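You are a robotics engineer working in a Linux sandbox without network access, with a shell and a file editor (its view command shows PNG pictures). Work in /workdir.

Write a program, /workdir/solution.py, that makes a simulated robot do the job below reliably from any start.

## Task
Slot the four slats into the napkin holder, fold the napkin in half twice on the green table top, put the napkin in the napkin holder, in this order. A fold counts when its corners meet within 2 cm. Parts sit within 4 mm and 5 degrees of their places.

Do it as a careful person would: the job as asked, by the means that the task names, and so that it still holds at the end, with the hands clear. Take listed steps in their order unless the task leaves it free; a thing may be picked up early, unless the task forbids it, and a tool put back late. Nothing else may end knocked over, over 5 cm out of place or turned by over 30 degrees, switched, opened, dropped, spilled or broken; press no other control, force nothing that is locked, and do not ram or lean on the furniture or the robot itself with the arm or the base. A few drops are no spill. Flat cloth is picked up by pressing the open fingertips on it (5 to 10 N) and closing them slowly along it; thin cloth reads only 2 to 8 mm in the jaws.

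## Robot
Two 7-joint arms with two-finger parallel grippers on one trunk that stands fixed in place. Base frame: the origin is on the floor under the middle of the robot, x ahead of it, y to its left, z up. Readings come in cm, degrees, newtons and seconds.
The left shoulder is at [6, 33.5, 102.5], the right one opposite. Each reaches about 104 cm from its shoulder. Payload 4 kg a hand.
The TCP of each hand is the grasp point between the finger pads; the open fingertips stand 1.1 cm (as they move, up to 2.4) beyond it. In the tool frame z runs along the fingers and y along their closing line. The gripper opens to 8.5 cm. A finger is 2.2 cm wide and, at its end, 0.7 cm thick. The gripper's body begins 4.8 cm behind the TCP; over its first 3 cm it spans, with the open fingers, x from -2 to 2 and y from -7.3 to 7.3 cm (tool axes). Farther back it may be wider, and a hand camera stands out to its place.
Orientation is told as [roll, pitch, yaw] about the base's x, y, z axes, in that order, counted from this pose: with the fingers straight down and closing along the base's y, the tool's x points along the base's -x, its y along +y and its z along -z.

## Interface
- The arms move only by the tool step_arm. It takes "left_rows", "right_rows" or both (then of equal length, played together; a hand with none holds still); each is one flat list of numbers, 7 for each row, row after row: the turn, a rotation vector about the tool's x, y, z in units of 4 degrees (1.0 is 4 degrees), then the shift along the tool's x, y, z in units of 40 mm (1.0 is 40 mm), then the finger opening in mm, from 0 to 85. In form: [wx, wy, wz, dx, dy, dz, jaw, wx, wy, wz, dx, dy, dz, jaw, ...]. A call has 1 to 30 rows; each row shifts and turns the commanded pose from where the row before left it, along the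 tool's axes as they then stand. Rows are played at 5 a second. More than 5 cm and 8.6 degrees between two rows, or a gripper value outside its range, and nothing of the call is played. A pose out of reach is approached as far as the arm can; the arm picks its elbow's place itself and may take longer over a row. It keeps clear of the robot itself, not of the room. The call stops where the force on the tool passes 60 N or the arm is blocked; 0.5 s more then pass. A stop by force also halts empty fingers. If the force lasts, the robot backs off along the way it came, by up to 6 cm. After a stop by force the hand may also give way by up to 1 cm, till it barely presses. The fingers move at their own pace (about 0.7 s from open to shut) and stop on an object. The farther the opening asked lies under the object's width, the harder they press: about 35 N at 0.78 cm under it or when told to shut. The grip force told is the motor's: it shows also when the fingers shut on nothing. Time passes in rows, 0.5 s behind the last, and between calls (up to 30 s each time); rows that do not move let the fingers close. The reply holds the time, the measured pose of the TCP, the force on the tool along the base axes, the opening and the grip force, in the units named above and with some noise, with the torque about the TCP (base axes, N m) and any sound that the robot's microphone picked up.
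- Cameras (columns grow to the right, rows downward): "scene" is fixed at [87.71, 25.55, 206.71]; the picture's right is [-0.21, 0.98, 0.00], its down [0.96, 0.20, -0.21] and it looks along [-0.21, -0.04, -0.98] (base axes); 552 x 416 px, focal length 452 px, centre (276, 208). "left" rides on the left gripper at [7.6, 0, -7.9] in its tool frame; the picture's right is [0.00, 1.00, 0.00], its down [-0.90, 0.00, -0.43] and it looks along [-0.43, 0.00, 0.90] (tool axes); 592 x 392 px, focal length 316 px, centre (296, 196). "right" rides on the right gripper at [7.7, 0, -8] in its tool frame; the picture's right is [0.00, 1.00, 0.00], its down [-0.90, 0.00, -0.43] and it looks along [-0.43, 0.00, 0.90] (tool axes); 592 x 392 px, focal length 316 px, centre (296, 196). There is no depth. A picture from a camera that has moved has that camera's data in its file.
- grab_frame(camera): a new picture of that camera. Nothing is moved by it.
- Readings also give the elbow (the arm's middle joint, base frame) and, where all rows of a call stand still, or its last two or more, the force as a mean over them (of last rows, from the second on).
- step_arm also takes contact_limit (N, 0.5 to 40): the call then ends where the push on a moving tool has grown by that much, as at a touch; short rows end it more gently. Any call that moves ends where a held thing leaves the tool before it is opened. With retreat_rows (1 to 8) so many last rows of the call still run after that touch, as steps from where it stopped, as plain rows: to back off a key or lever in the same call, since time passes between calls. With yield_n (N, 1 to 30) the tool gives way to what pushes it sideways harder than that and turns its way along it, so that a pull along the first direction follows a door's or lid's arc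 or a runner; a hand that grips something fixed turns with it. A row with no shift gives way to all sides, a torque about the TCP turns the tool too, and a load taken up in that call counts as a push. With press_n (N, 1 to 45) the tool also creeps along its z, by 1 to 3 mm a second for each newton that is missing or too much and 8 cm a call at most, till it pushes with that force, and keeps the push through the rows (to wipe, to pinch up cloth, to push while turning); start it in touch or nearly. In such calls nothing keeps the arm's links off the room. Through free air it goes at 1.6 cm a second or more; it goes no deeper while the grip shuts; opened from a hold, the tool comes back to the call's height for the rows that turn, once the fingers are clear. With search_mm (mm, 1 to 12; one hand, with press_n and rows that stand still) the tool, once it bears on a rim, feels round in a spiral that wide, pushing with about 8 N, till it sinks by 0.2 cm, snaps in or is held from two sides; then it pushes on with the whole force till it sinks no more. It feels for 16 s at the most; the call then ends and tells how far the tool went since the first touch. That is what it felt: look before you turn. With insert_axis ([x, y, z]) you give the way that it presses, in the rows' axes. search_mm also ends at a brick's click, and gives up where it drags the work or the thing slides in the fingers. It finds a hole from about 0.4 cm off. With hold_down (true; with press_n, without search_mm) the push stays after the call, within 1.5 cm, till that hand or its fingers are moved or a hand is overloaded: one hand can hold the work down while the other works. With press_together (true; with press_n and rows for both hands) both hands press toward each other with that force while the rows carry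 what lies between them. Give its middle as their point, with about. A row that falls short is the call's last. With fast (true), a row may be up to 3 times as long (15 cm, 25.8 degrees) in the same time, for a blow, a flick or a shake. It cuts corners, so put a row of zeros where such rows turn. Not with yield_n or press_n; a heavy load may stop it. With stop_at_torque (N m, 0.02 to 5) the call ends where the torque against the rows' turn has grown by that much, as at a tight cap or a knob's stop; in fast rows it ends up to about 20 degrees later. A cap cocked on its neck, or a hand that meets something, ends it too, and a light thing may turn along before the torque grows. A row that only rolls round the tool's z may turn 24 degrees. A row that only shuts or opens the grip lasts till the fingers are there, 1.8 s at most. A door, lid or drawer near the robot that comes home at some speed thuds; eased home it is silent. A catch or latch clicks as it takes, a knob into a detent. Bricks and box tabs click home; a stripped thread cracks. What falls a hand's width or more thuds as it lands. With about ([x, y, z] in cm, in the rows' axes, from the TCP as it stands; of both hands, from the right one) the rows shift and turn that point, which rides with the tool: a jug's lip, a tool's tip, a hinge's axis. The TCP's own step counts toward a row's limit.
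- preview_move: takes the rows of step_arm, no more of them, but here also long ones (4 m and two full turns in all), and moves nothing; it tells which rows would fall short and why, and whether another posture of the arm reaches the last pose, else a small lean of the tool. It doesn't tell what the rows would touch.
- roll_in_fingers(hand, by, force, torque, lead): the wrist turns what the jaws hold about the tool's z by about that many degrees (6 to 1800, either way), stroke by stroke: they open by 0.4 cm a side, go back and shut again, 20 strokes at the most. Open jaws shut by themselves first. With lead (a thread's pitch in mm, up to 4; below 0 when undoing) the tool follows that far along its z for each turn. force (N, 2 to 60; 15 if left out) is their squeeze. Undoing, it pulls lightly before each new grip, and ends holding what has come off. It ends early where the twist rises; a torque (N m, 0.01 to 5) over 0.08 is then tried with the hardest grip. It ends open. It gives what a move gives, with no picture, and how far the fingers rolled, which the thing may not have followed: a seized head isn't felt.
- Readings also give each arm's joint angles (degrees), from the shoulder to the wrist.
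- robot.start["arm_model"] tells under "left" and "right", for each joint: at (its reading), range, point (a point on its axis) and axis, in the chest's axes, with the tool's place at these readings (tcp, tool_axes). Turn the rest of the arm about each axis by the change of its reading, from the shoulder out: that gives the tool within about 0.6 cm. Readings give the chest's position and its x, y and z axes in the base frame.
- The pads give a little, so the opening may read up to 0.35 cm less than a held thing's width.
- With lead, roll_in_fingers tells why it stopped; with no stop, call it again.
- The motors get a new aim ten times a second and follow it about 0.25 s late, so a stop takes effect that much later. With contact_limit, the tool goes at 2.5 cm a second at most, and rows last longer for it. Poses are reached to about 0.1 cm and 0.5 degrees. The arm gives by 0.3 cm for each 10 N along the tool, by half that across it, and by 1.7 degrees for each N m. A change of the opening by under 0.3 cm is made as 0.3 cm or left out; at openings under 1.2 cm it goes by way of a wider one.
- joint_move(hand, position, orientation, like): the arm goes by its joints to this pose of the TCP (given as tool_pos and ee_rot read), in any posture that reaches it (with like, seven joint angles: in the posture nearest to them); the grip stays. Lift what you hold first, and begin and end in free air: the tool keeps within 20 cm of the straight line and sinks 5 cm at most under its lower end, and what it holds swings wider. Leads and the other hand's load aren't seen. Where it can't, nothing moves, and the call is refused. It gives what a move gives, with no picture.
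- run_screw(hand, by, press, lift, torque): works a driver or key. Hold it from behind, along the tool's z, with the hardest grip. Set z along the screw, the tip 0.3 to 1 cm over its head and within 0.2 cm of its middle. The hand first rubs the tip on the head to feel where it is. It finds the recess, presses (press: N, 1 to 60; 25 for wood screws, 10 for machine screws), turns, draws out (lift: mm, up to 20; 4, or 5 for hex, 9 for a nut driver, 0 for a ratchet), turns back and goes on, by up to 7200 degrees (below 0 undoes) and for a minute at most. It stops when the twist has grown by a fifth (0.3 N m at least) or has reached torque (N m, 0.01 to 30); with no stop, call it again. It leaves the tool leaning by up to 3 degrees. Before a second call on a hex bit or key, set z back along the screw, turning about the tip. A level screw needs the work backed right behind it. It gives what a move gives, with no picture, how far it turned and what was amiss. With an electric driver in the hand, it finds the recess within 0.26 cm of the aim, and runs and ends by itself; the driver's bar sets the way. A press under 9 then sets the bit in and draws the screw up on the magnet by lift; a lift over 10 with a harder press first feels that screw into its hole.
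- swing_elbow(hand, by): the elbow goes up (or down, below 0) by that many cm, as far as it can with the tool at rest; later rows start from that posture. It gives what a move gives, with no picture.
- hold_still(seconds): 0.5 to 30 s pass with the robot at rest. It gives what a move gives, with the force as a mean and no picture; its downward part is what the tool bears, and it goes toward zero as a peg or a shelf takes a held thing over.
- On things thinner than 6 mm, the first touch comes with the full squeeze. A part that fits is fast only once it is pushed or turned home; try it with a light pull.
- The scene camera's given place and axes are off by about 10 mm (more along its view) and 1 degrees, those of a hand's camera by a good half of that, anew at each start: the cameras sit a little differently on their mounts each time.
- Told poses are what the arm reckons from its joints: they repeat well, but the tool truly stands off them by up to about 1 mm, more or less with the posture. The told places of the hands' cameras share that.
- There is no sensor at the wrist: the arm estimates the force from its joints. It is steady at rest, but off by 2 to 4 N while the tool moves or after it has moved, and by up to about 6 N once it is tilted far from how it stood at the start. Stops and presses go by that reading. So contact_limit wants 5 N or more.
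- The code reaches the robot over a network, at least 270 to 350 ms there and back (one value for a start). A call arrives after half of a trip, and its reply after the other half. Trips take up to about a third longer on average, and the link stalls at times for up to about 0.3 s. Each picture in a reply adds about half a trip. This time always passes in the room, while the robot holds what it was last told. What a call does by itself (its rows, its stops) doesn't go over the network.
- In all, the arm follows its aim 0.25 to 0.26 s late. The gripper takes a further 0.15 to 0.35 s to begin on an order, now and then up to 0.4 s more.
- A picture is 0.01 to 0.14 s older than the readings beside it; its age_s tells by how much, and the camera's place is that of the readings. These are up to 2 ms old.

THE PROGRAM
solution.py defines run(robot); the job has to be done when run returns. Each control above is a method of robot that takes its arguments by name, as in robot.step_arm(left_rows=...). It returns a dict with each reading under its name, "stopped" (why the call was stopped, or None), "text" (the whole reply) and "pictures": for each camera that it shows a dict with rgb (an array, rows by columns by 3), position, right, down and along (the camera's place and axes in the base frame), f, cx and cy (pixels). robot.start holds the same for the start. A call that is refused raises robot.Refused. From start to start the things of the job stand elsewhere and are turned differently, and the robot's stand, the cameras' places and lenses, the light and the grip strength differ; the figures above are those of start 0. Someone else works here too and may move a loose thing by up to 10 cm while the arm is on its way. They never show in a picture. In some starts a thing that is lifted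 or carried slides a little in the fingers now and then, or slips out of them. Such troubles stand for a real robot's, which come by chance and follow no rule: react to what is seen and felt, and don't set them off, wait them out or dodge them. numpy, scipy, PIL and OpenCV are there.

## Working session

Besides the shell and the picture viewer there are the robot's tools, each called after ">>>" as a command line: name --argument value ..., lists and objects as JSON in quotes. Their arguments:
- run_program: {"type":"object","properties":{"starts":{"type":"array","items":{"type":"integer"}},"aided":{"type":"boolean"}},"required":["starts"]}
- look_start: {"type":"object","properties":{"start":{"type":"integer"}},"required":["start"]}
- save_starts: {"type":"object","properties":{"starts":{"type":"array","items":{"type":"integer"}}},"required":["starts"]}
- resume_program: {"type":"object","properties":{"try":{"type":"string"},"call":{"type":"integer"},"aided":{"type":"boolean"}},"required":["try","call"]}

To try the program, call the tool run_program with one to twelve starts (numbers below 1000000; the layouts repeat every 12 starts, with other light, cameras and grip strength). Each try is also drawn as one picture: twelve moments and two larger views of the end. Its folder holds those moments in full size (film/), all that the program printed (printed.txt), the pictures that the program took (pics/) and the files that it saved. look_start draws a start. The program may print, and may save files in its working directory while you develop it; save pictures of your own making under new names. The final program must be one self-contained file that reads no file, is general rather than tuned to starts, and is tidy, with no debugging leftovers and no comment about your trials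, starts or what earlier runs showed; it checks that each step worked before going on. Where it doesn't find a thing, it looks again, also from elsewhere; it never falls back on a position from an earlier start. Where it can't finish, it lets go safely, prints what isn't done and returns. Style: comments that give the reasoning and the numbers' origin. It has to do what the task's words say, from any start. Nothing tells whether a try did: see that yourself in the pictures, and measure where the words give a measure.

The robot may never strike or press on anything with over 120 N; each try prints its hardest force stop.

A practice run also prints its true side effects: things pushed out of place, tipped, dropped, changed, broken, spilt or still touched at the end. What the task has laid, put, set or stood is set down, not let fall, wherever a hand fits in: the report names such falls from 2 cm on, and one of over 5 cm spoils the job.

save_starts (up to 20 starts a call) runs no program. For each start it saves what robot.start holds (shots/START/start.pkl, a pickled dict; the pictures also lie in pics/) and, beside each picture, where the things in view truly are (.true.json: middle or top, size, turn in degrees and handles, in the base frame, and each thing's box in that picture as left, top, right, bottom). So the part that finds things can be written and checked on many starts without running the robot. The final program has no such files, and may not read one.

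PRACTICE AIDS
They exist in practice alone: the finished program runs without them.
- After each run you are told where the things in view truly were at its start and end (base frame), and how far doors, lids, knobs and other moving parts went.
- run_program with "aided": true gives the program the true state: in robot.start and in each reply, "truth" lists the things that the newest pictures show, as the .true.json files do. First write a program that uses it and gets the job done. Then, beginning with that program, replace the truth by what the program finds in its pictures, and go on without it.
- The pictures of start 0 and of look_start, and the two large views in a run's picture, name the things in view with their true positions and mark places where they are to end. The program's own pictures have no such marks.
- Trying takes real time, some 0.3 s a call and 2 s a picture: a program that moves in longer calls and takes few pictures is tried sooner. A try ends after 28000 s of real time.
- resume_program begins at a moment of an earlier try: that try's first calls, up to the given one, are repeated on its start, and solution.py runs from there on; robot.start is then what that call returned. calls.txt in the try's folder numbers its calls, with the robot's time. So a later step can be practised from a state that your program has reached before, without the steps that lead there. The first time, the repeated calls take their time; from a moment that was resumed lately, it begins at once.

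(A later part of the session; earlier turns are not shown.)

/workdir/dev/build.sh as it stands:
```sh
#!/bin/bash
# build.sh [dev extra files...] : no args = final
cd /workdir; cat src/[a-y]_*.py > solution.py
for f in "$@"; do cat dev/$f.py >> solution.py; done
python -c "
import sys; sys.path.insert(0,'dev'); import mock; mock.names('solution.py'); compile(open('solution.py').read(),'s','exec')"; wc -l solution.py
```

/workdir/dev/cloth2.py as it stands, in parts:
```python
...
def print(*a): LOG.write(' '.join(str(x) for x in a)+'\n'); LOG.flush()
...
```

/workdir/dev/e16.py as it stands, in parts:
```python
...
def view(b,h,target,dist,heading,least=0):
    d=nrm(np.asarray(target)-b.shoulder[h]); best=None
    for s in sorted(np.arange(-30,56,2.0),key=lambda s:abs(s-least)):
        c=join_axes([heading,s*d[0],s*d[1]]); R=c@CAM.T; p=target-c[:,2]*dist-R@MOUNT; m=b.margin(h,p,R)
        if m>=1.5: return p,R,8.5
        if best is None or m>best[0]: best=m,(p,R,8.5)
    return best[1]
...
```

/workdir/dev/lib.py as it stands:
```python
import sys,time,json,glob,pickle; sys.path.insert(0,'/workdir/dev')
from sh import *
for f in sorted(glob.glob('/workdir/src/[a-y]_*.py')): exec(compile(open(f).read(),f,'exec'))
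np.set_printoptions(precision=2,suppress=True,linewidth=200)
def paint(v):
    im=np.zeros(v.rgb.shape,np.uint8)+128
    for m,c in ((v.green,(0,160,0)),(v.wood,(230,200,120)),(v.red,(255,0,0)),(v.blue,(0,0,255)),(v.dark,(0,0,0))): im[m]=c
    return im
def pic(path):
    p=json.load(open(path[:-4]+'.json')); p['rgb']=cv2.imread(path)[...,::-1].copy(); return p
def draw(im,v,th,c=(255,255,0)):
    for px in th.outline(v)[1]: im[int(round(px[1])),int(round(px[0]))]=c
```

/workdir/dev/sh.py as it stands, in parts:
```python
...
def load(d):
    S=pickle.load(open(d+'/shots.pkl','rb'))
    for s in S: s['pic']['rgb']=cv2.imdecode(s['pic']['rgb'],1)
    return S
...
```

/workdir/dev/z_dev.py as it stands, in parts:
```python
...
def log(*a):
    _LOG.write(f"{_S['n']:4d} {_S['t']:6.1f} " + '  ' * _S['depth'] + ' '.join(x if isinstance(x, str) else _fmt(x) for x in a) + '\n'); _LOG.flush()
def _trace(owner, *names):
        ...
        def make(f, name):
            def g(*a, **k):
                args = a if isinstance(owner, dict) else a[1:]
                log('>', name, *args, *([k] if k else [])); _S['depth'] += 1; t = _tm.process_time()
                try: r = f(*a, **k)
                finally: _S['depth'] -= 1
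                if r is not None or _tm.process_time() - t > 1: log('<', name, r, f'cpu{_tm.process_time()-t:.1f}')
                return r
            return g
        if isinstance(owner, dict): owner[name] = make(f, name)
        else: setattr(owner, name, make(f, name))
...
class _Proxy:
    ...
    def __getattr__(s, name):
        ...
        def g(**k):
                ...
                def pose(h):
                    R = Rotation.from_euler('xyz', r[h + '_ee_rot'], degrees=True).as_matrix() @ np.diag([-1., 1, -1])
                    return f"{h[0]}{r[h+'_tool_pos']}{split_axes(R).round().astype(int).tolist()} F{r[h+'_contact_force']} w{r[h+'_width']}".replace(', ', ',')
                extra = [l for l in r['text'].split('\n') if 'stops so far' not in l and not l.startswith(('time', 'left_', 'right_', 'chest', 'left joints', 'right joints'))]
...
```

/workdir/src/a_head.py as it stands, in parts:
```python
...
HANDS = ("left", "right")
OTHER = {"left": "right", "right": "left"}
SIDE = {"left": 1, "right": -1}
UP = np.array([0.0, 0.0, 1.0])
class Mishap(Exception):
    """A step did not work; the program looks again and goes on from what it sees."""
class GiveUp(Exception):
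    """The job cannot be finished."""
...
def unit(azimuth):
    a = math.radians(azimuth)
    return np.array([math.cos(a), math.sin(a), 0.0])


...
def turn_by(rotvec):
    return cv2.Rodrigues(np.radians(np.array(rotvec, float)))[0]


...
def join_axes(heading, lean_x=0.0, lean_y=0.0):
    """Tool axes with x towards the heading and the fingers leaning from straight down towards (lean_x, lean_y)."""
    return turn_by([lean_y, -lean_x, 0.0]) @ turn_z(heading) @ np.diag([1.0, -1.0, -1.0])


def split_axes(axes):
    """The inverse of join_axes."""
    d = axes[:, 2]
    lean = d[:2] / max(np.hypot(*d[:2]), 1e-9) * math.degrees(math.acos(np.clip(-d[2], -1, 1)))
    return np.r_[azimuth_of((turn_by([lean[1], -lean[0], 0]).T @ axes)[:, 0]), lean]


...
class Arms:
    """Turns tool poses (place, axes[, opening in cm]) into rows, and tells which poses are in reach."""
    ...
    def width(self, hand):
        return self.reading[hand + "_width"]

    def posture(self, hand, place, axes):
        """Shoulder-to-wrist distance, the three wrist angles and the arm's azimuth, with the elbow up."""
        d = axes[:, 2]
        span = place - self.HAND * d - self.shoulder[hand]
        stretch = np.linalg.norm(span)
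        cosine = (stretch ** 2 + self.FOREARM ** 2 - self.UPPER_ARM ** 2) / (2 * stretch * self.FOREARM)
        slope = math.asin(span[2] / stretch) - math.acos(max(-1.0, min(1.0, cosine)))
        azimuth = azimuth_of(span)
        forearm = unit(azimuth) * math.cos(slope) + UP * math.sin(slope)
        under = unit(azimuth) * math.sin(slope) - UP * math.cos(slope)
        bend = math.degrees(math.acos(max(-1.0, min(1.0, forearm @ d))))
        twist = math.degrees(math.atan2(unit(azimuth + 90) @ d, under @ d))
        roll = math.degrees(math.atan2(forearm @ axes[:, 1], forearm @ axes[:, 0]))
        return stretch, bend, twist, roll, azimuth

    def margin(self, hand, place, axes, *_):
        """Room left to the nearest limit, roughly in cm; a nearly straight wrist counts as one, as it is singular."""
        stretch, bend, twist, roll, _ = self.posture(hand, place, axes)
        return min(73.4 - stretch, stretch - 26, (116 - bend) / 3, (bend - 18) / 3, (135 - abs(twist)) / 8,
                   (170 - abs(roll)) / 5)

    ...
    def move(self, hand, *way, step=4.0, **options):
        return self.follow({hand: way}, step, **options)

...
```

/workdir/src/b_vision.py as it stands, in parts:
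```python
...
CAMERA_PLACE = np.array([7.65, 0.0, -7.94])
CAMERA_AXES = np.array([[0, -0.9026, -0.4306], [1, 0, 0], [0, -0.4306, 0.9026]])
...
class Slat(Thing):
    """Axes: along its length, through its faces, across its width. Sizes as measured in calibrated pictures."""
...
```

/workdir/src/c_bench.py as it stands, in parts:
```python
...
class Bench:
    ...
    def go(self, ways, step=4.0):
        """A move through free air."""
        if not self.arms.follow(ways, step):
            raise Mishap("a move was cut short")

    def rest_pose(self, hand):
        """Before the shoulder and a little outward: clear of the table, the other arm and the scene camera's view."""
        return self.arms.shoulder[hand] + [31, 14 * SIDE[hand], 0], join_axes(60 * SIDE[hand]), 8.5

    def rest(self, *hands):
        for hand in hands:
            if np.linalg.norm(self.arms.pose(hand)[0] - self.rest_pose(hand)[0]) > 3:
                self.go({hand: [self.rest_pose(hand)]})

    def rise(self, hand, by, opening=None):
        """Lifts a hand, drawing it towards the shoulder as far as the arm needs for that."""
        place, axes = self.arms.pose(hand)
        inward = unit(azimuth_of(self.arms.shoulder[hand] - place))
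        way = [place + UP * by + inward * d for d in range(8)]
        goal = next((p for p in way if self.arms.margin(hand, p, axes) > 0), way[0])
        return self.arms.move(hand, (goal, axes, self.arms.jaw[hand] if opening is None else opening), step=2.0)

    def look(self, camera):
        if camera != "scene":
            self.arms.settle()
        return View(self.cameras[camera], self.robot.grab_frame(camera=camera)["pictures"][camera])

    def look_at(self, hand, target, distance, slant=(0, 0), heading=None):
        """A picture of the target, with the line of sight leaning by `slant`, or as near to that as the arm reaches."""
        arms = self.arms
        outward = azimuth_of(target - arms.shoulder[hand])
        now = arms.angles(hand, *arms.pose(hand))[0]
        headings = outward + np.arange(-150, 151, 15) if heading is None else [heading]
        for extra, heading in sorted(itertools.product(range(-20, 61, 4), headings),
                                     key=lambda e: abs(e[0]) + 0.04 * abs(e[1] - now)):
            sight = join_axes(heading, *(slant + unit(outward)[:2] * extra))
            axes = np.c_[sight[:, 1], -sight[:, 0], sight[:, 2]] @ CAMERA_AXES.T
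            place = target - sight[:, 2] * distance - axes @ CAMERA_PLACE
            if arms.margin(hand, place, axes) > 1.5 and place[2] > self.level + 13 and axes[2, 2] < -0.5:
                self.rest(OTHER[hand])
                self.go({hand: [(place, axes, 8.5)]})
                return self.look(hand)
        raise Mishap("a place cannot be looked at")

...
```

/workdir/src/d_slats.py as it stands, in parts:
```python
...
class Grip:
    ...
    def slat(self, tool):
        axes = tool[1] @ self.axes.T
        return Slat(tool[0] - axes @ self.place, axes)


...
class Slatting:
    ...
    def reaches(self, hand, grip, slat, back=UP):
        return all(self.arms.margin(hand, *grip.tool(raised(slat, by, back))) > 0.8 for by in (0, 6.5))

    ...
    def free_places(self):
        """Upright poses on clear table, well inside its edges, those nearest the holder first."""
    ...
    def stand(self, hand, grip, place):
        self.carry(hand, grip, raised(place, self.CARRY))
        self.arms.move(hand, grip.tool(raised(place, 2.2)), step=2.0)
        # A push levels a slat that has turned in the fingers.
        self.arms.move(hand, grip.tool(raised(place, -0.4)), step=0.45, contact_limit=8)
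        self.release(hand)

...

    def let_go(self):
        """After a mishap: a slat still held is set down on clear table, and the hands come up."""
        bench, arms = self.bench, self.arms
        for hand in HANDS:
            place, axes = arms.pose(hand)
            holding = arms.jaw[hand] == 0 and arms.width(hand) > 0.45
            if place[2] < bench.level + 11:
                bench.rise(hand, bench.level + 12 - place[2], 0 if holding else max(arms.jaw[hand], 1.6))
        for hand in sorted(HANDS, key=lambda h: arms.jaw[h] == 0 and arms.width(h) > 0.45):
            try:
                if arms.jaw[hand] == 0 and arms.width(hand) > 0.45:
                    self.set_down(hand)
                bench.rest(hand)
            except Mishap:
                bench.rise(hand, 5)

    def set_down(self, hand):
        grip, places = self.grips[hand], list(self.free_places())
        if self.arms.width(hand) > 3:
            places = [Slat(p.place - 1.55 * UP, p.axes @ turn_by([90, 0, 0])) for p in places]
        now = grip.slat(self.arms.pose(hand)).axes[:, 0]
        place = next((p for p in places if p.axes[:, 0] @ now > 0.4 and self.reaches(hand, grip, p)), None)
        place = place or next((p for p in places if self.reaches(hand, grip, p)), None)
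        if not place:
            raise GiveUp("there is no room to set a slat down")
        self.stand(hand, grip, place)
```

```bash
cd /workdir; cut -c1-260 runs/018_start24/log.txt | sed 's/ si\[.*//' | head -150
```

```text
   0    0.0 > calibrate
   0    0.0   > search_holder
   1    3.8     mv 15 l[37.06,47.53,102.47][60,0,0] F[-1.0,-1.1,1.4] w8.52
   2   10.8     mv 30 r[36.97,-45.95,102.48][-52,0,0] F[0.7,1.2,-0.6] w8.52
   3   11.9     mv 1 r[36.93,-47.55,102.59][-60,0,0] F[-0.7,1.3,0.1] w8.52
   4   11.9     pic scene na[66.6,-10.3,76.1]-163.0/0
   5   19.6   mv 30 r[64.45,-12.43,103.02][155,-8,18] F[-0.3,-1.3,1.6] w8.52
   7   20.9   pic right na[66.6,-10.3,76.1]-163.0/0
   8   25.1   mv 13 r[65.07,-13.56,97.58][73,8,24] F[-1.6,0.3,2.3] w8.52
  10   26.5   pic right na[66.6,-10.3,76.1]-163.0/0
  11   31.2   mv 15 r[62.95,-9.66,106.68][-8,26,-4] F[-1.6,0.7,-0.2] w8.52
  13   32.6   pic right na[66.6,-10.3,76.1]-163.0/0
  14   37.0   mv 14 r[63.54,-8.15,97.42][-90,8,-23] F[-0.2,1.0,0.2] w8.52
  16   38.4   pic right na[66.6,-10.3,76.1]-163.0/0
  17   43.0   mv 12 r[37.21,-47.51,102.4][-60,0,0] F[-1.2,0.4,1.1] w8.52
  18   50.1   mv 30 l[58.42,0.39,103.11][-156,-5,-18] F[0.4,-0.8,0.5] w8.52
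  19   51.4   mv 2 l[59.93,-2.67,103.07][-171,-6,-19] F[0.0,-0.2,-0.5] w8.52
  21   52.8   pic left na[66.6,-10.3,76.1]-163.0/0
  22   56.8   mv 12 l[66.32,-7.23,97.37][-86,1,-26] F[2.1,-0.6,0.2] w8.52
  24   58.3   pic left na[66.6,-10.3,76.1]-163.0/0
  25   63.1   mv 15 l[63.35,-9.95,106.17][-6,25,-3] F[0.4,-0.3,-0.3] w8.52
  27   64.5   pic left na[66.6,-10.3,76.1]-163.0/0
  28   68.7   mv 13 l[60.54,-9.62,96.68][77,20,16] F[0.1,-1.3,1.7] w8.52
  30   70.1   pic left na[66.6,-10.3,76.1]-163.0/0
  30   70.1   fit H[66.44, -10.32, 74.99] y16.87 s[0.93, 0.97, 0.98, 0.88, 0.96, 0.9, 0.98, 0.98, 0.94, 0.53, 0.53, 0.62, 0.72, 0.72, 0.62, 0.59] d [0.16, -0.23, 0.38]
  31   75.7   mv 16 l[36.82,47.48,102.59][60,0,0] F[-0.3,-1.3,0.1] w8.52
  32   75.7   pic scene na[66.6,-10.3,76.1]-163.0/0
  32   75.7   fit H[66.44, -10.32, 74.99] y16.87 s[0.97] d [0.0, 0.0, 0.0]
  32   75.7 < calibrate None cpu2.2
  32   75.7 > inspect_holder None
  33   79.9   mv 13 r[64.58,-7.63,100.62][-54,15,-21] F[-1.6,-0.5,-1.3] w8.52
  35   81.3   pic right na[66.6,-10.3,76.1]-163.0/0
  35   81.3   fit H[66.43, -10.42, 74.99] y16.83 s[0.95] d [-0.04, -0.09, 0.0]
  35   81.3   fit S[76.43, -7.39, 76.99] y106.8 p0.0 r0.0 s[0.0] d [0.0, 0.0, 0.0]
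  35   81.3   fit S[63.4, -0.42, 76.99] y-163.2 p0.0 r0.0 s[0.0] d [0.0, 0.0, 0.0]
  35   81.3   fit S[56.43, -13.45, 76.99] y-73.2 p0.0 r0.0 s[0.0] d [0.0, 0.0, 0.0]
  35   81.3   fit S[69.45, -20.42, 76.99] y16.8 p0.0 r0.0 s[0.0] d [0.0, 0.0, 0.0]
  35   81.3   fit H[66.43, -10.42, 74.99] y16.83 s[0.95] d [-0.0, -0.0, 0.0]
  35   81.3 < inspect_holder view cpu0.1
  36   81.3 pic scene na[66.6,-10.3,76.1]-163.0/0
  36   81.3 > loose_spots [view, view]
  36   81.3 < loose_spots [[63.91, 53.74, 75.99]] cpu0.0
  37   86.1 mv 13 r[36.91,-47.52,102.37][-60,0,0] F[0.9,-0.1,0.1] w8.52
  38   90.2 mv 12 l[59.84,39.68,90.77][27,27,50] F[-1.0,-2.5,3.3] w8.52
  40   91.6 pic left na[66.6,-10.3,76.1]-163.0/0
  41   96.3 mv 10 l[52.4,60.78,91.68][43,48,-10] F[1.1,0.3,-0.2] w8.52
  43   97.7 pic left na[66.6,-10.3,76.1]-163.0/0
  44  101.7 mv 7 l[61.58,51.21,96.5][49,16,19] F[-3.2,-1.2,-0.2] w8.52
  46  103.0 pic left na[66.6,-10.3,76.1]-163.0/0
  46  103.0 > find_slats [view, view, view] [63.91, 53.74, 75.99] 73.99 []
  46  103.0 < find_slats [S[68.34, 50.63, 76.39] y-126.4 p0.1 r2.3 s[0.52, 0.56, 0.77], S[59.99, 56.76, 76.41] y-126.2 p-0.1 r-0.8 s[0.56, 0.32, 0.81], S[62.67, 54.79, 76.38] y-126.3 p-0.1 r174.5 s[0.75, 0.23, 0.93], S[65.52, 52.69, 76.46] y-126.3 p0.3 r-0.5 s
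  46  103.0 > handle [S[68.34, 50.63, 76.39] y-126.4 p0.1 r2.3 s[0.52, 0.56, 0.77], S[59.99, 56.76, 76.41] y-126.2 p-0.1 r-0.8 s[0.56, 0.32, 0.81], S[62.67, 54.79, 76.38] y-126.3 p-0.1 r174.5 s[0.75, 0.23, 0.93], S[65.52, 52.69, 76.46] y-126.3 p0.3 r-0.5 s[0.7
  46  103.0   > take left G[0.2, 0.0, 2.0][0.0, 30.0, 0.0] S[59.99, 56.76, 76.41] y53.8 p0.1 r0.8 sNone 2.00
  46  103.0     > close_on left G[0.2, 0.0, 2.0][0.0, 30.0, 0.0] S[59.99, 56.76, 76.41] y53.8 p0.1 r0.8 sNone 2.00 [0.40, 0.20, 0.15, 1, 1, 1]
  47  107.3       mv 4 l[60.27,56.68,84.97][53,17,25] F[-1.1,0.4,0.1] w6.52
  49  108.7       pic left na[66.6,-10.3,76.1]-163.0/0
  49  108.7       fit S[60.0, 56.7, 76.42] y53.8 p-0.0 r-0.1 s[0.91] d [-0.05, -0.05, 0.01]
  50  111.7       mv 4 l[60.19,56.78,82.16][54,18,24] F[0.2,-1.8,0.2] w1.96
  51  114.2       mv 5 l[60.07,56.9,78.39][54,18,24] F[-1.9,-0.4,1.2] w1.96 contact_limit=9
  52  116.2       mv 3 l[60.08,56.89,78.4][54,18,24] F[-1.8,-0.5,1.4] w0.88
  52  116.2     < close_on G[0.21, 0.0, 1.98][0.0, 29.8, 0.0] cpu0.1
  53  117.8     mv 4 l[60.08,56.89,84.98][54,18,24] F[-2.5,-2.9,-2.0] w0.88
  53  117.8   < take G[0.21, 0.0, 1.98][0.0, 29.8, 0.0] cpu0.1
  53  117.8   > seat left G[0.21, 0.0, 1.98][0.0, 29.8, 0.0] 0 -1
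  53  117.8     > carry left G[0.21, 0.0, 1.98][0.0, 29.8, 0.0] S[76.43, -7.39, 82.99] y-73.2 p-0.0 r-0.0 sNone
  54  124.5       mv 28 l[76.7,-7.47,84.78][-73,9,-28] F[0.6,0.2,-1.3] w0.88
  56  126.0     pic left na[66.6,-10.3,76.1]-163.0/0
  56  126.0     fit S[76.66, -7.24, 82.88] y-72.7 p-0.1 r0.2 s[0.67] d [-0.06, 0.01, 0.1]
  56  126.0     fit H[66.41, -10.29, 74.99] y16.84 s[1.0] d [0.02, 0.13, 0.0]
  57  128.0     mv 2 l[76.45,-7.29,84.0][-73,10,-35] F[2.2,0.6,0.4] w0.88
  58  133.1     mv 19 l[76.43,-7.46,79.04][-73,9,-28] F[-1.5,0.5,1.9] w0.88 contact_limit=9 ## stopped in row 19 (left hand): the force on the tool changed by as much as was asked; the commanded pose now lies on the row's line, as far along as the tool got
  59  135.4     mv 3 l[76.4,-7.46,79.0][-73,9,-29] F[-0.5,-0.4,0.2] w2.36
  60  137.5     mv 2 l[76.29,-7.45,82.92][-73,9,-29] F[0.5,-1.1,1.1] w2.36
  61  139.2     mv 3 l[76.33,-7.39,88.91][-73,9,-29] F[1.5,-0.3,0.6] w5.96
  61  139.2 < handle left cpu0.2
  61  139.2 > inspect_holder left
  62  141.1   mv 5 l[65.05,-7.21,100.52][-66,11,-23] F[0.8,-1.4,-0.2] w8.52
  64  142.6   pic left na[66.5,-10.3,76.1]-163.0/0
  64  142.6   fit H[66.43, -10.21, 74.99] y16.96 s[0.96] d [0.06, 0.2, 0.0]
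  64  142.6   fit S[76.42, -7.17, 76.99] y107.0 p0.0 r0.0 s[0.73] d [-0.0, 0.01, -0.0]
  64  142.6   fit S[63.38, -0.22, 76.99] y-163.0 p0.0 r0.0 s[0.0] d [0.0, 0.0, 0.0]
  64  142.6   fit S[56.43, -13.26, 76.99] y-73.0 p0.0 r0.0 s[0.0] d [0.0, 0.0, 0.0]
  64  142.6   fit S[69.48, -20.21, 76.99] y17.0 p0.0 r0.0 s[0.0] d [0.0, 0.0, 0.0]
  64  142.6   fit H[66.39, -10.22, 74.99] y16.98 s[0.96] d [-0.04, 0.0, 0.0]
  64  142.6 < inspect_holder view cpu0.1
  65  142.6 pic scene na[66.5,-10.3,76.1]-163.0/0
  65  142.6 > loose_spots [view, view]
  65  142.6 < loose_spots [[65.25, 52.88, 75.99]] cpu0.0
  66  147.3 mv 13 l[62.65,43.03,94.1][-75,12,13] F[-3.1,-1.6,0.4] w8.52
  68  148.8 pic left na[66.5,-10.3,76.1]-163.0/0
  69  152.5 mv 11 l[56.82,65.19,90.71][-93,24,-54] F[4.0,0.5,-0.7] w8.52
  71  153.9 pic left na[66.5,-10.3,76.1]-163.0/0
  72  156.9 mv 7 l[64.19,56.2,96.51][-72,8,-25] F[0.1,-0.5,-0.5] w8.52
  74  158.3 pic left na[66.5,-10.3,76.1]-163.0/0
  74  158.3 > find_slats [view, view, view] [65.25, 52.88, 75.99] 73.99 [S[76.39, -7.17, 76.99] y107.0 p0.0 r0.0 sNone]
  74  158.3 < find_slats [S[65.46, 52.79, 76.41] y-126.3 p0.2 r-1.8 s[0.68, 0.22, 1.0], S[68.3, 50.71, 76.36] y-126.4 p0.1 r-178.4 s[0.52, 0.56, 0.99], S[62.7, 54.82, 76.41] y-126.3 p-0.1 r-1.9 s[0.72, 0.3, 0.99]] cpu1.0
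  74  158.3 > handle [S[65.46, 52.79, 76.41] y-126.3 p0.2 r-1.8 s[0.68, 0.22, 1.0], S[68.3, 50.71, 76.36] y-126.4 p0.1 r-178.4 s[0.52, 0.56, 0.99], S[62.7, 54.82, 76.41] y-126.3 p-0.1 r-1.9 s[0.72, 0.3, 0.99]]
  74  158.3   > take left G[0.2, 0.0, 2.0][0.0, 30.0, 0.0] S[62.7, 54.82, 76.41] y53.7 p0.1 r1.9 sNone 2.00
  74  158.3     > close_on left G[0.2, 0.0, 2.0][0.0, 30.0, 0.0] S[62.7, 54.82, 76.41] y53.7 p0.1 r1.9 sNone 2.00 [0.40, 0.20, 0.15, 1, 1, 1]
  75  165.3       mv 22 l[63.02,54.9,84.94][53,16,25] F[-0.1,-0.7,1.5] w6.52
  77  166.7       pic left na[66.5,-10.3,76.1]-163.0/0
  77  166.7       fit S[62.67, 54.74, 76.43] y53.6 p0.1 r1.9 s[0.64] d [-0.08, -0.03, 0.02]
  78  169.2       mv 4 l[62.97,54.73,82.06][53,17,25] F[-1.4,0.7,2.4] w1.96
  79  171.5       mv 5 l[62.82,54.84,78.44][53,17,25] F[-2.1,0.0,0.1] w1.96 contact_limit=9
  80  173.4       mv 3 l[62.83,54.82,78.45][54,16,25] F[-1.5,0.1,0.1] w0.88
  80  173.4     < close_on G[0.16, -0.0, 2.02][0.0, 30.0, 0.0] cpu0.1
  81  175.0     mv 4 l[62.84,54.78,85.12][53,16,25] F[-2.8,-0.7,-0.5] w0.88
  81  175.0   < take G[0.16, -0.0, 2.02][0.0, 30.0, 0.0] cpu0.1
  81  175.0   > seat left G[0.16, -0.0, 2.02][0.0, 30.0, 0.0] 1 -1
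  81  175.0     > carry left G[0.16, -0.0, 2.02][0.0, 30.0, 0.0] S[63.34, -0.23, 82.99] y17.0 p-0.0 r-0.0 sNone
  82  179.1       mv 17 l[63.38,22.23,85.2][32,24,16] F[-2.6,0.6,0.7] w0.88 ## left hand out of reach, approached as far as the arm can: row 11 (row 11: joint 7 at its end (1 is at the shoulder); short by 2.9 cm and 2.0 degrees)
  82  179.1       !! Mishap the slat could not be carried there [next_slat:747, handle:819, seat:906, carry:899]
  82  179.1 > let_go
  82  179.1   > set_down left
  83  179.1     pic scene na[66.5,-10.3,76.1]-163.0/0
  83  179.1     > stand left G[0.16, -0.0, 2.02][0.0, 30.0, 0.0] S[66.47, 13.75, 75.99] y30.0 p0.0 r0.0 sNone
  83  179.1       > carry left G[0.16, -0.0, 2.02][0.0, 30.0, 0.0] S[66.47, 13.75, 82.99] y30.0 p0.0 r0.0 sNone
  84  181.0         mv 4 l[63.38,21.82,85.11][31,24,16] F[-1.9,-0.7,1.1] w0.88 ## left hand out of reach, approached as far as the arm can: row 1 (row 1: joint 7 at its end (1 is at the shoulder); short by 1.9 cm and 0.0 degrees)
  84  181.0         !! Mishap the slat could not be carried there [let_go:1009, set_down:1023, stand:940, carry:899]
  85  182.6   mv 3 l[63.3,21.85,90.12][31,24,16] F[-1.6,-0.1,-0.1] w0.88
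  85  182.6 > inspect_holder None
  86  185.7   mv 10 l[37.19,47.63,102.43][60,0,0] F[-1.2,-1.0,-0.4] w8.52 ## heard: thud
  87  189.3   mv 13 r[64.32,-7.48,100.56][-54,15,-21] F[-1.9,0.3,-0.4] w8.52
  89  190.7   pic right na[66.5,-10.3,76.1]-163.0/0
  89  190.7   fit H[66.37, -10.41, 74.99] y17.03 s[0.94] d [-0.08, -0.17, 0.0]
  89  190.7   fit S[76.36, -7.36, 76.99] y107.0 p0.0 r0.0 s[0.92] d [-0.0, 0.0, -0.0]
  89  190.7   fit S[63.31, -0.42, 76.99] y-163.0 p0.0 r0.0 s[0.0] d [0.0, 0.0, 0.0]
  89  190.7   fit S[56.37, -13.47, 76.99] y-73.0 p0.0 r0.0 s[0.0] d [0.0, 0.0, 0.0]
  89  190.7   fit S[69.43, -20.4, 76.99] y17.0 p0.0 r0.0 s[0.0] d [0.0, 0.0, 0.0]
  89  190.7   fit H[66.37, -10.41, 74.99] y17.03 s[0.95] d [-0.0, -0.0, 0.0]
  89  190.7 < inspect_holder view cpu0.1
  90  190.7 pic scene na[66.5,-10.3,76.1]-163.0/0
  90  190.7 > loose_spots [view, view]
  90  190.7 < loose_spots [[61.01, 25.72, 75.99], [66.62, 51.88, 75.99]] cpu0.0
  91  195.4 mv 13 r[37.06,-47.62,102.55][-60,0,0] F[-0.3,1.8,-0.4] w8.52
  92  197.4 mv 13 l[43.09,35.51,98.29][74,5,20] F[-1.8,-0.7,1.1] w8.52 ## left hand out of reach, approached as far as the arm can: row 5 (row 5: joint 6, 7 at its end (1 is at the shoulder); short by 1.8 cm and 3.0 degrees)
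  92  197.4 !! Mishap a move was cut short [run:720, next_slat:744, look_at:582, go:545]
  92  197.4 > let_go
  93  200.1   mv 5 l[37.02,47.46,102.4][60,0,0] F[-1.9,-0.8,0.7] w8.52
  93  200.1 > inspect_holder None
  94  203.7   mv 13 r[64.41,-7.61,100.64][-54,15,-20] F[-1.7,0.4,-0.5] w8.52
  96  205.1   pic right na[66.5,-10.3,76.1]-163.0/0
  96  205.1   fit H[66.35, -10.42, 74.99] y17.01 s[0.95] d [-0.02, -0.01, 0.0]
  96  205.1   fit S[76.34, -7.37, 76.99] y107.0 p0.0 r0.0 s[0.92] d [-0.0, 0.0, -0.0]
  96  205.1   fit S[63.29, -0.43, 76.99] y-163.0 p0.0 r0.0 s[0.0] d [0.0, 0.0, 0.0]
  96  205.1   fit S[56.36, -13.48, 76.99] y-73.0 p0.0 r0.0 s[0.0] d [0.0, 0.0, 0.0]
  96  205.1   fit S[69.41, -20.41, 76.99] y17.0 p0.0 r0.0 s[0.0] d [0.0, 0.0, 0.0]
  96  205.1   fit H[66.35, -10.42, 74.99] y17.01 s[0.95] d [-0.0, -0.0, 0.0]
  96  205.1 < inspect_holder view cpu0.1
  97  205.1 pic scene na[66.5,-10.3,76.1]-163.0/0
```

```bash
cd /workdir; cat >> dev/lib.py <<'EOF'
def rec(d):
    f=open(f'/workdir/runs/{d}/rec.pkl','rb'); out=[]
    while True:
        try: out.append(pickle.load(f))
        except EOFError: return out
EOF
cat > /tmp/k.py <<'EOF'
exec(open('/workdir/dev/lib.py').read())
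R=rec('018_start24')
class Rb: start=R[0][2]
a=Arms(Rb); print(R[0][2]['arm_model']['left'])
for i,(n,k,r) in enumerate(R[:100]):
    if n=='step_arm' and 'left_rows' in k:
        a.reading=r; p=a.pose('left'); print(i,np.round(a.posture('left',*p)),r['left_joint angles'],r['left_elbow'])
EOF
python /tmp/k.py; ls runs/018_start24 runs/018_start24/pics | head -30
```

```text
{'at': [25.03, 19.72, 66.97, 89.9, -18.23, 82.51, -136.84], 'range': [[-175.0, 175.0], [-126.0, 126.0], [-175.0, 175.0], [2.0, 145.0], [-175.0, 175.0], [-117.0, 117.0], [-175.0, 175.0]], 'point': [[6.0, 33.0, -12.84], [6.23, 33.49, 0.0], [12.93, 31.06, 19.8], [19.76, 27.6, 39.41], [35.23, 41.26, 36.5], [42.91, 48.43, 35.11], [42.92, 48.42, 18.37]], 'axis': [[0.0, 0.0, -1.0], [0.4232, 0.9061, 0.0], [0.3057, -0.1428, 0.9414], [-0.6194, 0.7211, 0.3105], [0.7236, 0.6778, -0.1304], [-0.6836, 0.7299, 0.0004], [-0.0004, 0.0002, -1.0]], 'slides': [False, False, False, False, False, False, False], 'tcp': [42.91, 48.43, 4.16], 'tool_axes': [[-1.0, 0.0007, 0.0004], [0.0007, 1.0, 0.0002], [-0.0004, 0.0002, -1.0]]}
1 [46. 70.  0. 36. 24.] [12.7, 7.1, 43.0, 104.7, -5.0, 70.1, -28.0] [11.7, 32.39, 144.2]
18 [  67.   86.  -19. -134.  -23.] [18.7, 43.0, -9.3, 49.4, -12.5, 85.1, 131.5] [33.29, 24.3, 133.28]
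19 [  69.   90.  -20. -146.  -24.] [20.0, 48.3, -12.3, 39.8, -10.6, 88.7, 142.6] [35.58, 22.81, 130.6]
22 [ 69.  75. -23. -65. -25.] [24.7, 53.8, 2.0, 40.0, -25.3, 75.3, 66.5] [37.1, 19.3, 127.3]
25 [ 69.  73.  16.  39. -44.] [55.7, 45.7, 35.4, 44.7, -13.2, 72.0, -26.6] [23.69, 8.29, 131.62]
28 [ 71.  91.  25. 126. -49.] [60.2, 61.9, 50.4, 31.9, -18.9, 89.0, -112.4] [25.19, 1.0, 121.9]
31 [46. 70. -0. 35. 25.] [30.3, 9.4, 65.1, 105.3, -9.1, 71.0, -22.5] [12.89, 29.99, 143.91]
38 [ 45.  59.  76. 107. -22.] [60.2, 59.1, 65.6, 108.1, 11.7, 23.5, -55.7] [24.89, 1.9, 123.59]
41 [ 41.  43. -82. -79.  53.] [-45.0, 32.3, 12.6, 114.0, 96.2, -50.2, -100.9] [21.61, 49.39, 137.98]
44 [52. 44. 24. 55.  9.] [32.6, 50.3, 82.0, 91.6, 127.9, -57.6, -175.0] [34.2, 16.29, 128.9]
47 [48. 26. 50. 83. 13.] [27.2, 60.6, 74.8, 102.1, 109.0, -41.6, -162.6] [39.3, 17.01, 122.6]
50 [47. 22. 57. 92. 14.] [25.3, 61.5, 70.6, 104.0, 103.0, -38.0, -157.7] [40.11, 17.92, 122.0]
51 [ 46.  20.  68. 103.  14.] [23.7, 64.4, 66.5, 104.4, 97.7, -34.8, -154.2] [41.4, 18.49, 120.1]
52 [ 46.  20.  68. 103.  14.] [23.7, 64.4, 66.5, 104.4, 97.6, -34.8, -154.1] [41.4, 18.49, 120.1]
53 [47. 25. 49. 82. 14.] [26.3, 59.2, 73.4, 102.7, 108.8, -40.6, -161.5] [39.1, 17.8, 123.51]
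54 [ 72.  65. -25. -58. -22.] [29.3, 72.7, 40.4, 28.0, 114.5, -72.0, -113.2] [41.49, 13.92, 114.62]
57 [ 69.  55. -36. -70. -20.] [27.9, 69.3, 30.9, 40.3, 113.2, -63.9, -101.3] [41.19, 15.11, 117.09]
58 [ 71.  59. -27. -62. -22.] [29.4, 75.2, 35.0, 32.5, 116.8, -65.6, -108.6] [41.8, 13.51, 112.89]
59 [ 71.  58. -27. -63. -22.] [29.3, 75.2, 34.8, 32.8, 116.5, -65.5, -108.2] [41.93, 13.6, 112.89]
60 [ 71.  62. -26. -61. -22.] [29.3, 72.5, 35.9, 31.6, 117.2, -68.7, -110.5] [41.4, 13.89, 114.81]
61 [ 72.  69. -25. -57. -22.] [28.3, 69.8, 37.6, 26.2, 118.2, -74.6, -115.6] [41.19, 14.79, 116.59]
62 [ 66.  63. -17. -43. -28.] [45.6, 48.2, 45.4, 54.7, 126.2, -73.6, -120.5] [28.7, 10.88, 130.17]
66 [ 55.  51.  16. -70.   3.] [28.2, 40.8, 56.1, 86.6, 150.1, -54.3, -74.1] [30.99, 20.49, 134.0]
69 [  69.  103.  -50. -152.   55.] [-49.3, 70.2, 19.1, 40.1, 114.7, -110.0, -25.1] [31.38, 63.4, 116.51]
72 [  68.   91.  -25. -106.   33.] [-22.4, 55.3, 35.3, 43.2, 128.9, -99.6, -63.8] [37.88, 46.9, 126.1]
75 [50. 31. 46. 81. 10.] [27.9, 61.1, 72.4, 96.7, 116.2, -41.3, -172.4] [39.3, 16.48, 122.29]
78 [50. 28. 52. 87. 10.] [27.2, 63.0, 69.5, 97.9, 112.8, -38.1, -170.4] [39.99, 16.6, 121.01]
79 [49. 25. 60. 96. 10.] [25.7, 65.5, 65.6, 98.8, 108.0, -34.3, -167.4] [41.12, 17.09, 119.41]
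80 [49. 25. 59. 96. 10.] [25.9, 65.7, 65.9, 98.7, 108.3, -34.5, -168.2] [41.1, 17.0, 119.29]
81 [50. 31. 46. 81. 10.] [28.3, 61.3, 73.1, 96.6, 116.7, -42.1, -173.3] [39.2, 16.2, 122.1]
82 [ 50.  36.  43.  88. -23.] [62.5, 87.3, 107.6, 97.3, 93.9, -78.6, -175.7] [26.59, -3.71, 103.79]
84 [ 50.  36.  43.  88. -24.] [62.9, 87.4, 107.4, 97.3, 93.8, -78.5, -175.6] [26.41, -3.79, 103.81]
85 [ 51.  42.  37.  81. -24.] [61.4, 85.1, 113.9, 94.6, 96.1, -85.0, -175.6] [27.41, -3.2, 105.49]
86 [46. 70. -0. 35. 24.] [30.8, 53.3, 118.2, 105.0, 133.6, -102.3, -151.3] [35.99, 16.9, 127.18]
92 [ 43.  60.  24. 100. -14.] [46.1, 86.8, 144.5, 110.8, 118.6, -117.3, -175.4] [36.4, 3.9, 104.39]
93 [46. 69. -0. 36. 24.] [29.7, 55.4, 120.5, 105.4, 132.6, -104.7, -149.1] [37.09, 17.01, 125.91]
99 [ 43.  60.  23. 100. -14.] [45.9, 86.4, 144.6, 111.0, 118.8, -117.4, -175.2] [36.39, 4.0, 104.69]
runs/018_start24:
calls.txt
film
film.png
log.txt
pics
printed.txt
rec.pkl
solution.py

runs/018_start24/pics:
000_left.json
000_left.png
000_right.json
000_right.png
000_scene.json
000_scene.png
005_scene.json
005_scene.png
009_right.json
009_right.png
013_right.json
013_right.png
017_right.json
017_right.png
021_right.json
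021_right.png
028_left.json
028_left.png
032_left.json
```

```bash
cd /workdir; cat > dev/kin.py <<'EOF'
import numpy as np, cv2
class Kin:
    def __init__(s,start,hand):
        m=start['arm_model'][hand]; s.at=np.radians(m['at']); s.P=np.array(m['point'])+start['chest position']; s.A=np.array(m['axis'],float); s.A/=np.linalg.norm(s.A,axis=1)[:,None]
        s.tcp=np.array(m['tcp'])+start['chest position']; s.R=np.array(m['tool_axes']).T; s.rng=np.radians(m['range'])
    def fk(s,q):
        R=np.eye(3); t=np.zeros(3); P=[];A=[]
        for p,a,d in zip(s.P,s.A,q-s.at):
            P.append(R@p+t); A.append(R@a); M=cv2.Rodrigues(a*d)[0]; t=R@(p-M@p)+t; R=R@M
        x=R@s.tcp+t; P=np.array(P);A=np.array(A)
        return x,R@s.R,np.vstack([np.cross(A,x-P).T/100,A.T]),P
    def step(s,q,p,R,W=None,k=0,lam=1e-4,pref=None):
        for _ in range(3):
            x,Rr,J,P=s.fk(q); e=np.r_[(p-x)/100,cv2.Rodrigues(R@Rr.T)[0].ravel()]
            Wi=np.eye(7) if W is None else np.diag(1/W)
            Jp=Wi@J.T@np.linalg.inv(J@Wi@J.T+lam*np.eye(6)); dq=Jp@e
            if k: dq+=k*(np.eye(7)-Jp@J)@(pref-q)
            q=np.clip(q+dq,*s.rng.T)
        return q
    def play(s,q,rows,**k):
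        p,R,_,_=s.fk(q); out=[]
        for w in np.reshape(rows,(-1,7)):
            for t in (.5,1): q=s.step(q,p+R@w[3:6]*4*t,R@cv2.Rodrigues(np.radians(w[:3]*4*t))[0],**k)
            p=p+R@w[3:6]*4; R=R@cv2.Rodrigues(np.radians(w[:3]*4))[0]; out.append(q)
        return np.array(out)
EOF
cat > /tmp/k.py <<'EOF'
exec(open('/workdir/dev/lib.py').read())
from kin import Kin
R=rec('018_start24')
for h in ('left','right'):
  K=Kin(R[0][2],h); q=np.radians(R[0][2][h+'_joint angles'])
  for i,(n,k,r) in enumerate(R[:90]):
    if n=='step_arm' and h+'_rows' in k:
        if len(k[h+'_rows'])>7*6: print(h,i,np.degrees(K.play(q,k[h+'_rows'])[-1]).round(),np.round(r[h+'_joint angles']))
        q=np.radians(r[h+'_joint angles'])
EOF
python /tmp/k.py
```

```text
left 1 [ 14.   7.  45. 105.  -5.  70. -28.] [ 13.   7.  43. 105.  -5.  70. -28.]
left 18 [ 19.  43. -10.  49. -12.  85. 131.] [ 19.  43.  -9.  49. -12.  85. 132.]
left 22 [ 25.  54.   1.  40. -24.  75.  66.] [ 25.  54.   2.  40. -25.  75.  66.]
left 25 [ 55.  46.  35.  44. -13.  72. -27.] [ 56.  46.  35.  45. -13.  72. -27.]
left 28 [  60.   62.   52.   31.  -20.   90. -112.] [  60.   62.   50.   32.  -19.   89. -112.]
left 31 [ 30.   9.  64. 106.  -8.  71. -24.] [ 30.   9.  65. 105.  -9.  71. -22.]
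left 38 [ 61.  59.  66. 109.  10.  23. -54.] [ 60.  59.  66. 108.  12.  24. -56.]
left 41 [ -61.   32.  -10.  114.  103.  -38. -104.] [ -45.   32.   13.  114.   96.  -50. -101.]
left 44 [  31.   45.   73.   92.  137.  -51. -175.] [  33.   50.   82.   92.  128.  -58. -175.]
left 54 [  29.   72.   39.   28.  116.  -72. -113.] [  29.   73.   40.   28.  114.  -72. -113.]
left 58 [  29.   76.   34.   32.  117.  -65. -109.] [  29.   75.   35.   32.  117.  -66. -109.]
left 66 [ 29.  41.  57.  87. 150. -54. -74.] [ 28.  41.  56.  87. 150. -54. -74.]
left 69 [ -49.   71.   19.   40.  115. -110.  -26.] [ -49.   70.   19.   40.  115. -110.  -25.]
left 72 [-22.  55.  35.  44. 129. -99. -63.] [ -22.   55.   35.   43.  129. -100.  -64.]
left 75 [  28.   62.   73.   97.  115.  -42. -172.] [  28.   61.   72.   97.  116.  -41. -172.]
left 82 [  74.   88.  107.   79.   94.  -78. -175.] [  62.   87.  108.   97.   94.  -79. -176.]
left 86 [  31.   54.  119.  105.  134. -102. -151.] [  31.   53.  118.  105.  134. -102. -151.]
right 2 [ 22.   6.  50. 106.  -5.  70. -22.] [ 22.   6.  50. 106.  -5.  70. -22.]
right 5 [  9.  51.  -2.  33. -17. 100. 142.] [  9.  51.  -4.  34. -16. 100. 142.]
right 8 [ 12.  38.   9.  72. -33.  64.  80.] [ 12.  38.   9.  71. -32.  65.  80.]
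right 11 [ 56.  32.  46.  73. -13.  60. -22.] [ 56.  32.  48.  73. -14.  60. -22.]
right 14 [  52.   60.   63.   43.  -27.   93. -103.] [  52.   60.   62.   42.  -26.   94. -103.]
right 17 [ 32.  10.  67. 106. -10.  71. -22.] [ 31.  10.  66. 105. -10.  71. -22.]
right 33 [ 54.  53.  55.  49. -17.  84. -71.] [ 54.  53.  55.  48. -17.  85. -71.]
right 37 [ 31.  10.  67. 105. -10.  71. -22.] [ 32.  11.  68. 106. -10.  71. -21.]
right 87 [ 55.  53.  56.  49. -18.  84. -70.] [ 54.  53.  56.  49. -18.  84. -71.]
```

```bash
cd /workdir; python - <<'EOF'
p='src/c_bench.py'; s=open(p).read()
old=s[s.index("    def rest_pose"):s.index("    def rise")]
new='''    def rest(self, *hands):
        """Before the shoulder and outward: clear of the table, the other arm and the scene camera's view."""
        arms = self.arms
        for hand in hands:
            place = arms.shoulder[hand] + [33, 22 * SIDE[hand], -3]
            if np.linalg.norm(arms.pose(hand)[0] - place) > 3:
                arms.move(hand, (place, join_axes(50 * SIDE[hand]), 0 if arms.holds(hand) else 8.5))
                arms.reset_posture(hand)
            if np.linalg.norm(arms.pose(hand)[0] - place) > 3:
                self.go({hand: [(place, join_axes(50 * SIDE[hand]))]})

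'''
s=s.replace(old,new)
old=s[s.index("        headings = outward + np.arange"):s.index("        raise Mishap(\"a place cannot be looked at\")")]
new='''        best = math.inf, None
        for extra, turn in itertools.product(range(-20, 61, 4), outward + np.arange(-150, 151, 15)):
            turn = turn if heading is None else heading
            sight = join_axes(turn, *(slant + unit(outward)[:2] * extra))
            axes = np.c_[sight[:, 1], -sight[:, 0], sight[:, 2]] @ CAMERA_AXES.T
            place = target - sight[:, 2] * distance - axes @ CAMERA_PLACE
            # With the fingers near upright, the wrist stays well bent on the way from one view to the next.
            cost = abs(extra) + 0.5 * np.hypot(*split_axes(axes)[1:]) + 0.02 * abs(turn - now)
            if cost < best[0] and arms.margin(hand, place, axes) > 1.5 and place[2] > self.level + 13:
                best = cost, (place, axes, 8.5)
        if best[1]:
            self.rest(OTHER[hand])
            self.go({hand: [best[1]]})
            return self.look(hand)
'''
s=s.replace(old,new)
open(p,'w').write(s)

p='src/a_head.py'; s=open(p).read()
s=s.replace('''    def posture(self, hand''','''    def holds(self, hand):
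        """Whether the shut fingers have something rigid between them."""
        return self.jaw[hand] == 0 and self.width(hand) > 0.45

    def posture(self, hand''')
s+='''
    def reset_posture(self, hand):
        """Rows let the elbow drift, and can even take the wrist through its straight position. In free air, this puts
        the arm back into the posture that `margin` reckons with."""
        stretch, bend, twist, roll, azimuth = self.posture(hand, *self.pose(hand))
        joints = self.reading[hand + "_joint angles"]
        if joints[5] < 0:
            self.reading = self.robot.joint_move(
                hand=hand, position=self.reading[hand + "_tool_pos"], orientation=self.reading[hand + "_ee_rot"],
                like=[-azimuth, 25.0, 0.0, 90.0, 0.0, bend, -roll])
        elif abs(joints[4]) > 20:
            self.reading = self.robot.swing_elbow(hand=hand, by=15)
'''
open(p,'w').write(s)

p='src/d_slats.py'; s=open(p).read()
old=s[s.index("    def let_go"):]
new='''    def let_go(self):
        """After a mishap: the hands come up, and a slat still held is set down on clear table."""
        bench, arms = self.bench, self.arms
        for hand in HANDS:
            height = arms.pose(hand)[0][2] - bench.level
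            if height < 11:
                bench.rise(hand, 12 - height, 0 if arms.holds(hand) else max(arms.jaw[hand], 1.6))
        for hand in sorted(HANDS, key=arms.holds):
            for _ in range(3):
                try:
                    if arms.holds(hand):
                        self.set_down(hand)
                    bench.rest(hand)
                    break
                except Mishap:
                    bench.rise(hand, bench.level + 24 - arms.pose(hand)[0][2])
                    arms.reset_posture(hand)
            if arms.holds(hand):
                raise GiveUp("a slat cannot be set down")

    def set_down(self, hand):
        grip, places = self.grips[hand], list(self.free_places())
        if self.arms.width(hand) > 3:
            places = [Slat(p.place - 1.55 * UP, p.axes @ turn_by([90, 0, 0])) for p in places]
        now = grip.slat(self.arms.pose(hand)).axes[:, 0]
        places.sort(key=lambda p: p.axes[:, 0] @ now < 0.4)
        place = next((p for p in places if self.reaches(hand, grip, p)), None)
        if not place:
            raise Mishap("there is no room to set a slat down")
        self.stand(hand, grip, place)
'''
s=s.replace(old,new)
open(p,'w').write(s)
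p='dev/z_dev.py'; s=open(p).read()
s=s.replace("""w{r[h+'_width']}".replace""","""w{r[h+'_width']} j{np.round(r[h+'_joint angles'][4:]).astype(int).tolist()}".replace""")
s=s.replace("            return r\n        return g\n_trace(globals()","            elif name != 'hold_still': log('@@', name, k, r['text'][:0])\n            return r\n        return g\n_trace(globals()")
open(p,'w').write(s)
EOF
dev/build.sh z_dev
```

```text
1138 solution.py
```

>>> run_program --starts '[24,25,27]'

```text
start 24: the program ran to its end; ended at 338 s after 148 calls; force stops 0; side effects: none; picture: runs/019_start24/film.png
truly, at the start (base frame, cm): napkin holder middle [66.6, -10.3, 76.1], turned -163.0 degrees; side slat middle [60.0, 56.8, 76.6], turned -126.0 degrees; side slat middle [62.8, 54.8, 76.6], turned -126.0 degrees; side slat middle [65.5, 52.7, 76.6], turned -126.0 degrees; side slat middle [68.3, 50.7, 76.6], turned -126.0 degrees; napkin middle [67.0, 25.1, 74.0], its own corners [[50.9, 42.4, 74.1], [50.0, 10.2, 74.1], [82.2, 8.5, 74.1], [83.2, 40.8, 74.1]], 100% lying open; green table top top [79.8, 25.0, 74.0], turned -90.0 degrees; napkin holder top [66.6, -10.3, 75.0], turned -163.0 degrees; slotted block middle [64.2, 53.8, 74.9], turned -126.0 degrees
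truly, at the end (base frame, cm): napkin holder middle [66.6, -10.3, 76.1], turned -163.0 degrees; side slat middle [66.4, 13.9, 74.5], turned 30.0 degrees; side slat middle [62.8, 54.8, 76.6], turned -126.0 degrees; side slat middle [65.5, 52.7, 76.6], turned -126.0 degrees; side slat middle [68.3, 50.7, 76.6], turned -126.0 degrees; napkin middle [66.9, 25.2, 74.0], its own corners [[50.9, 42.5, 74.1], [49.9, 10.3, 74.1], [82.0, 8.5, 74.1], [83.2, 40.8, 74.1]], 100% lying open; green table top top [79.8, 25.0, 74.0], turned -90.0 degrees; napkin holder top [66.6, -10.3, 75.0], turned -163.0 degrees; blue cased muffin middle [48.3, -61.5, 77.1], turned -129.0 degrees; muffin board middle [60.3, -69.5, 74.4], turned -90.0 degrees
Not finished: there is no room to turn a slat upright

start 25: the program ran to its end; ended at 403 s after 183 calls; force stops 0; side effects: none; picture: runs/019_start25/film.png
truly, at the start (base frame, cm): napkin holder middle [68.3, -7.4, 76.1], turned 18.0 degrees; side slat middle [57.0, 60.3, 76.6], turned -104.0 degrees; side slat middle [60.3, 59.5, 76.6], turned -104.0 degrees; side slat middle [63.6, 58.7, 76.6], turned -104.0 degrees; side slat middle [66.9, 57.9, 76.6], turned -104.0 degrees; napkin middle [74.6, 28.8, 74.0], its own corners [[58.4, 45.9, 74.1], [57.7, 13.6, 74.1], [90.0, 12.3, 74.1], [90.6, 44.6, 74.1]], 100% lying open; green table top top [79.8, 30.0, 74.0], turned -90.0 degrees; napkin holder top [68.3, -7.4, 75.0], turned 18.0 degrees; slotted block middle [62.0, 59.1, 74.9], turned -104.0 degrees
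truly, at the end (base frame, cm): napkin holder middle [68.1, -7.3, 76.1], turned 18.0 degrees; side slat middle [78.1, -4.2, 77.0], turned -72.0 degrees; side slat middle [65.0, 2.6, 77.0], turned 18.0 degrees; side slat middle [58.3, -10.6, 77.0], turned 108.0 degrees; side slat middle [71.2, -17.3, 77.0], turned -162.0 degrees; napkin middle [74.6, 28.8, 74.0], its own corners [[58.4, 45.9, 74.1], [57.7, 13.6, 74.1], [90.0, 12.3, 74.1], [90.6, 44.6, 74.1]], 100% lying open; green table top top [79.8, 30.0, 74.0], turned -90.0 degrees; napkin holder top [68.1, -7.3, 75.0], turned 18.0 degrees; blue cased muffin middle [48.3, -56.5, 77.1], turned -129.0 degrees; red cased muffin middle [48.3, -64.5, 77.1], turned 106.0 degrees; green cased muffin middle [56.3, -56.5, 77.1], turned 12.0 degrees; blue cased muffin middle [56.3, -64.5, 77.1], turned -113.0 degrees; green cased muffin middle [64.3, -56.5, 77.1], turned -160.0 degrees; muffin board middle [60.3, -64.5, 74.4], turned -90.0 degrees; slotted block middle [62.0, 59.0, 74.9], turned -103.0 degrees; red cased muffin middle [64.3, -64.5, 77.1], turned 90.0 degrees

start 27: the program ran to its end; ended at 387 s after 183 calls; force stops 0; side effects: none; picture: runs/019_start27/film.png
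truly, at the start (base frame, cm): napkin holder middle [73.1, -8.2, 76.1], turned 153.0 degrees; side slat middle [64.3, 61.3, 76.6], turned -123.0 degrees; side slat middle [67.1, 59.5, 76.6], turned -123.0 degrees; side slat middle [70.0, 57.6, 76.6], turned -123.0 degrees; side slat middle [72.9, 55.8, 76.6], turned -123.0 degrees; napkin middle [70.3, 25.0, 74.0], its own corners [[53.8, 41.9, 74.1], [53.6, 9.5, 74.1], [85.9, 8.7, 74.1], [86.1, 41.0, 74.1]], 100% lying open; green table top top [79.8, 25.0, 74.0], turned -90.0 degrees; napkin holder top [73.1, -8.2, 75.0], turned 153.0 degrees; slotted block middle [68.6, 58.6, 74.9], turned -123.0 degrees
truly, at the end (base frame, cm): napkin holder middle [73.1, -8.1, 76.1], turned 153.0 degrees; side slat middle [63.9, -3.2, 77.0], turned 63.0 degrees; side slat middle [68.3, -17.4, 77.0], turned 153.0 degrees; side slat middle [77.9, 1.1, 77.0], turned 152.0 degrees; side slat middle [82.3, -12.9, 77.0], turned -117.0 degrees; napkin middle [70.3, 24.8, 74.0], its own corners [[53.8, 41.7, 74.1], [53.6, 9.4, 74.1], [86.0, 8.6, 74.1], [86.1, 41.0, 74.1]], 100% lying open; green table top top [79.8, 25.0, 74.0], turned -90.0 degrees; napkin holder top [73.1, -8.1, 75.0], turned 153.0 degrees; blue cased muffin middle [48.3, -61.5, 77.1], turned -129.0 degrees; red cased muffin middle [48.3, -69.5, 77.1], turned 106.0 degrees; green cased muffin middle [56.3, -61.5, 77.1], turned 12.0 degrees; blue cased muffin middle [56.3, -69.5, 77.1], turned -113.0 degrees; green cased muffin middle [64.3, -61.5, 77.1], turned -160.0 degrees; muffin board middle [60.3, -69.5, 74.4], turned -90.0 degrees; red cased muffin middle [64.3, -69.5, 77.1], turned 90.0 degrees; slotted block middle [68.6, 58.5, 74.9], turned -123.0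 degrees
```

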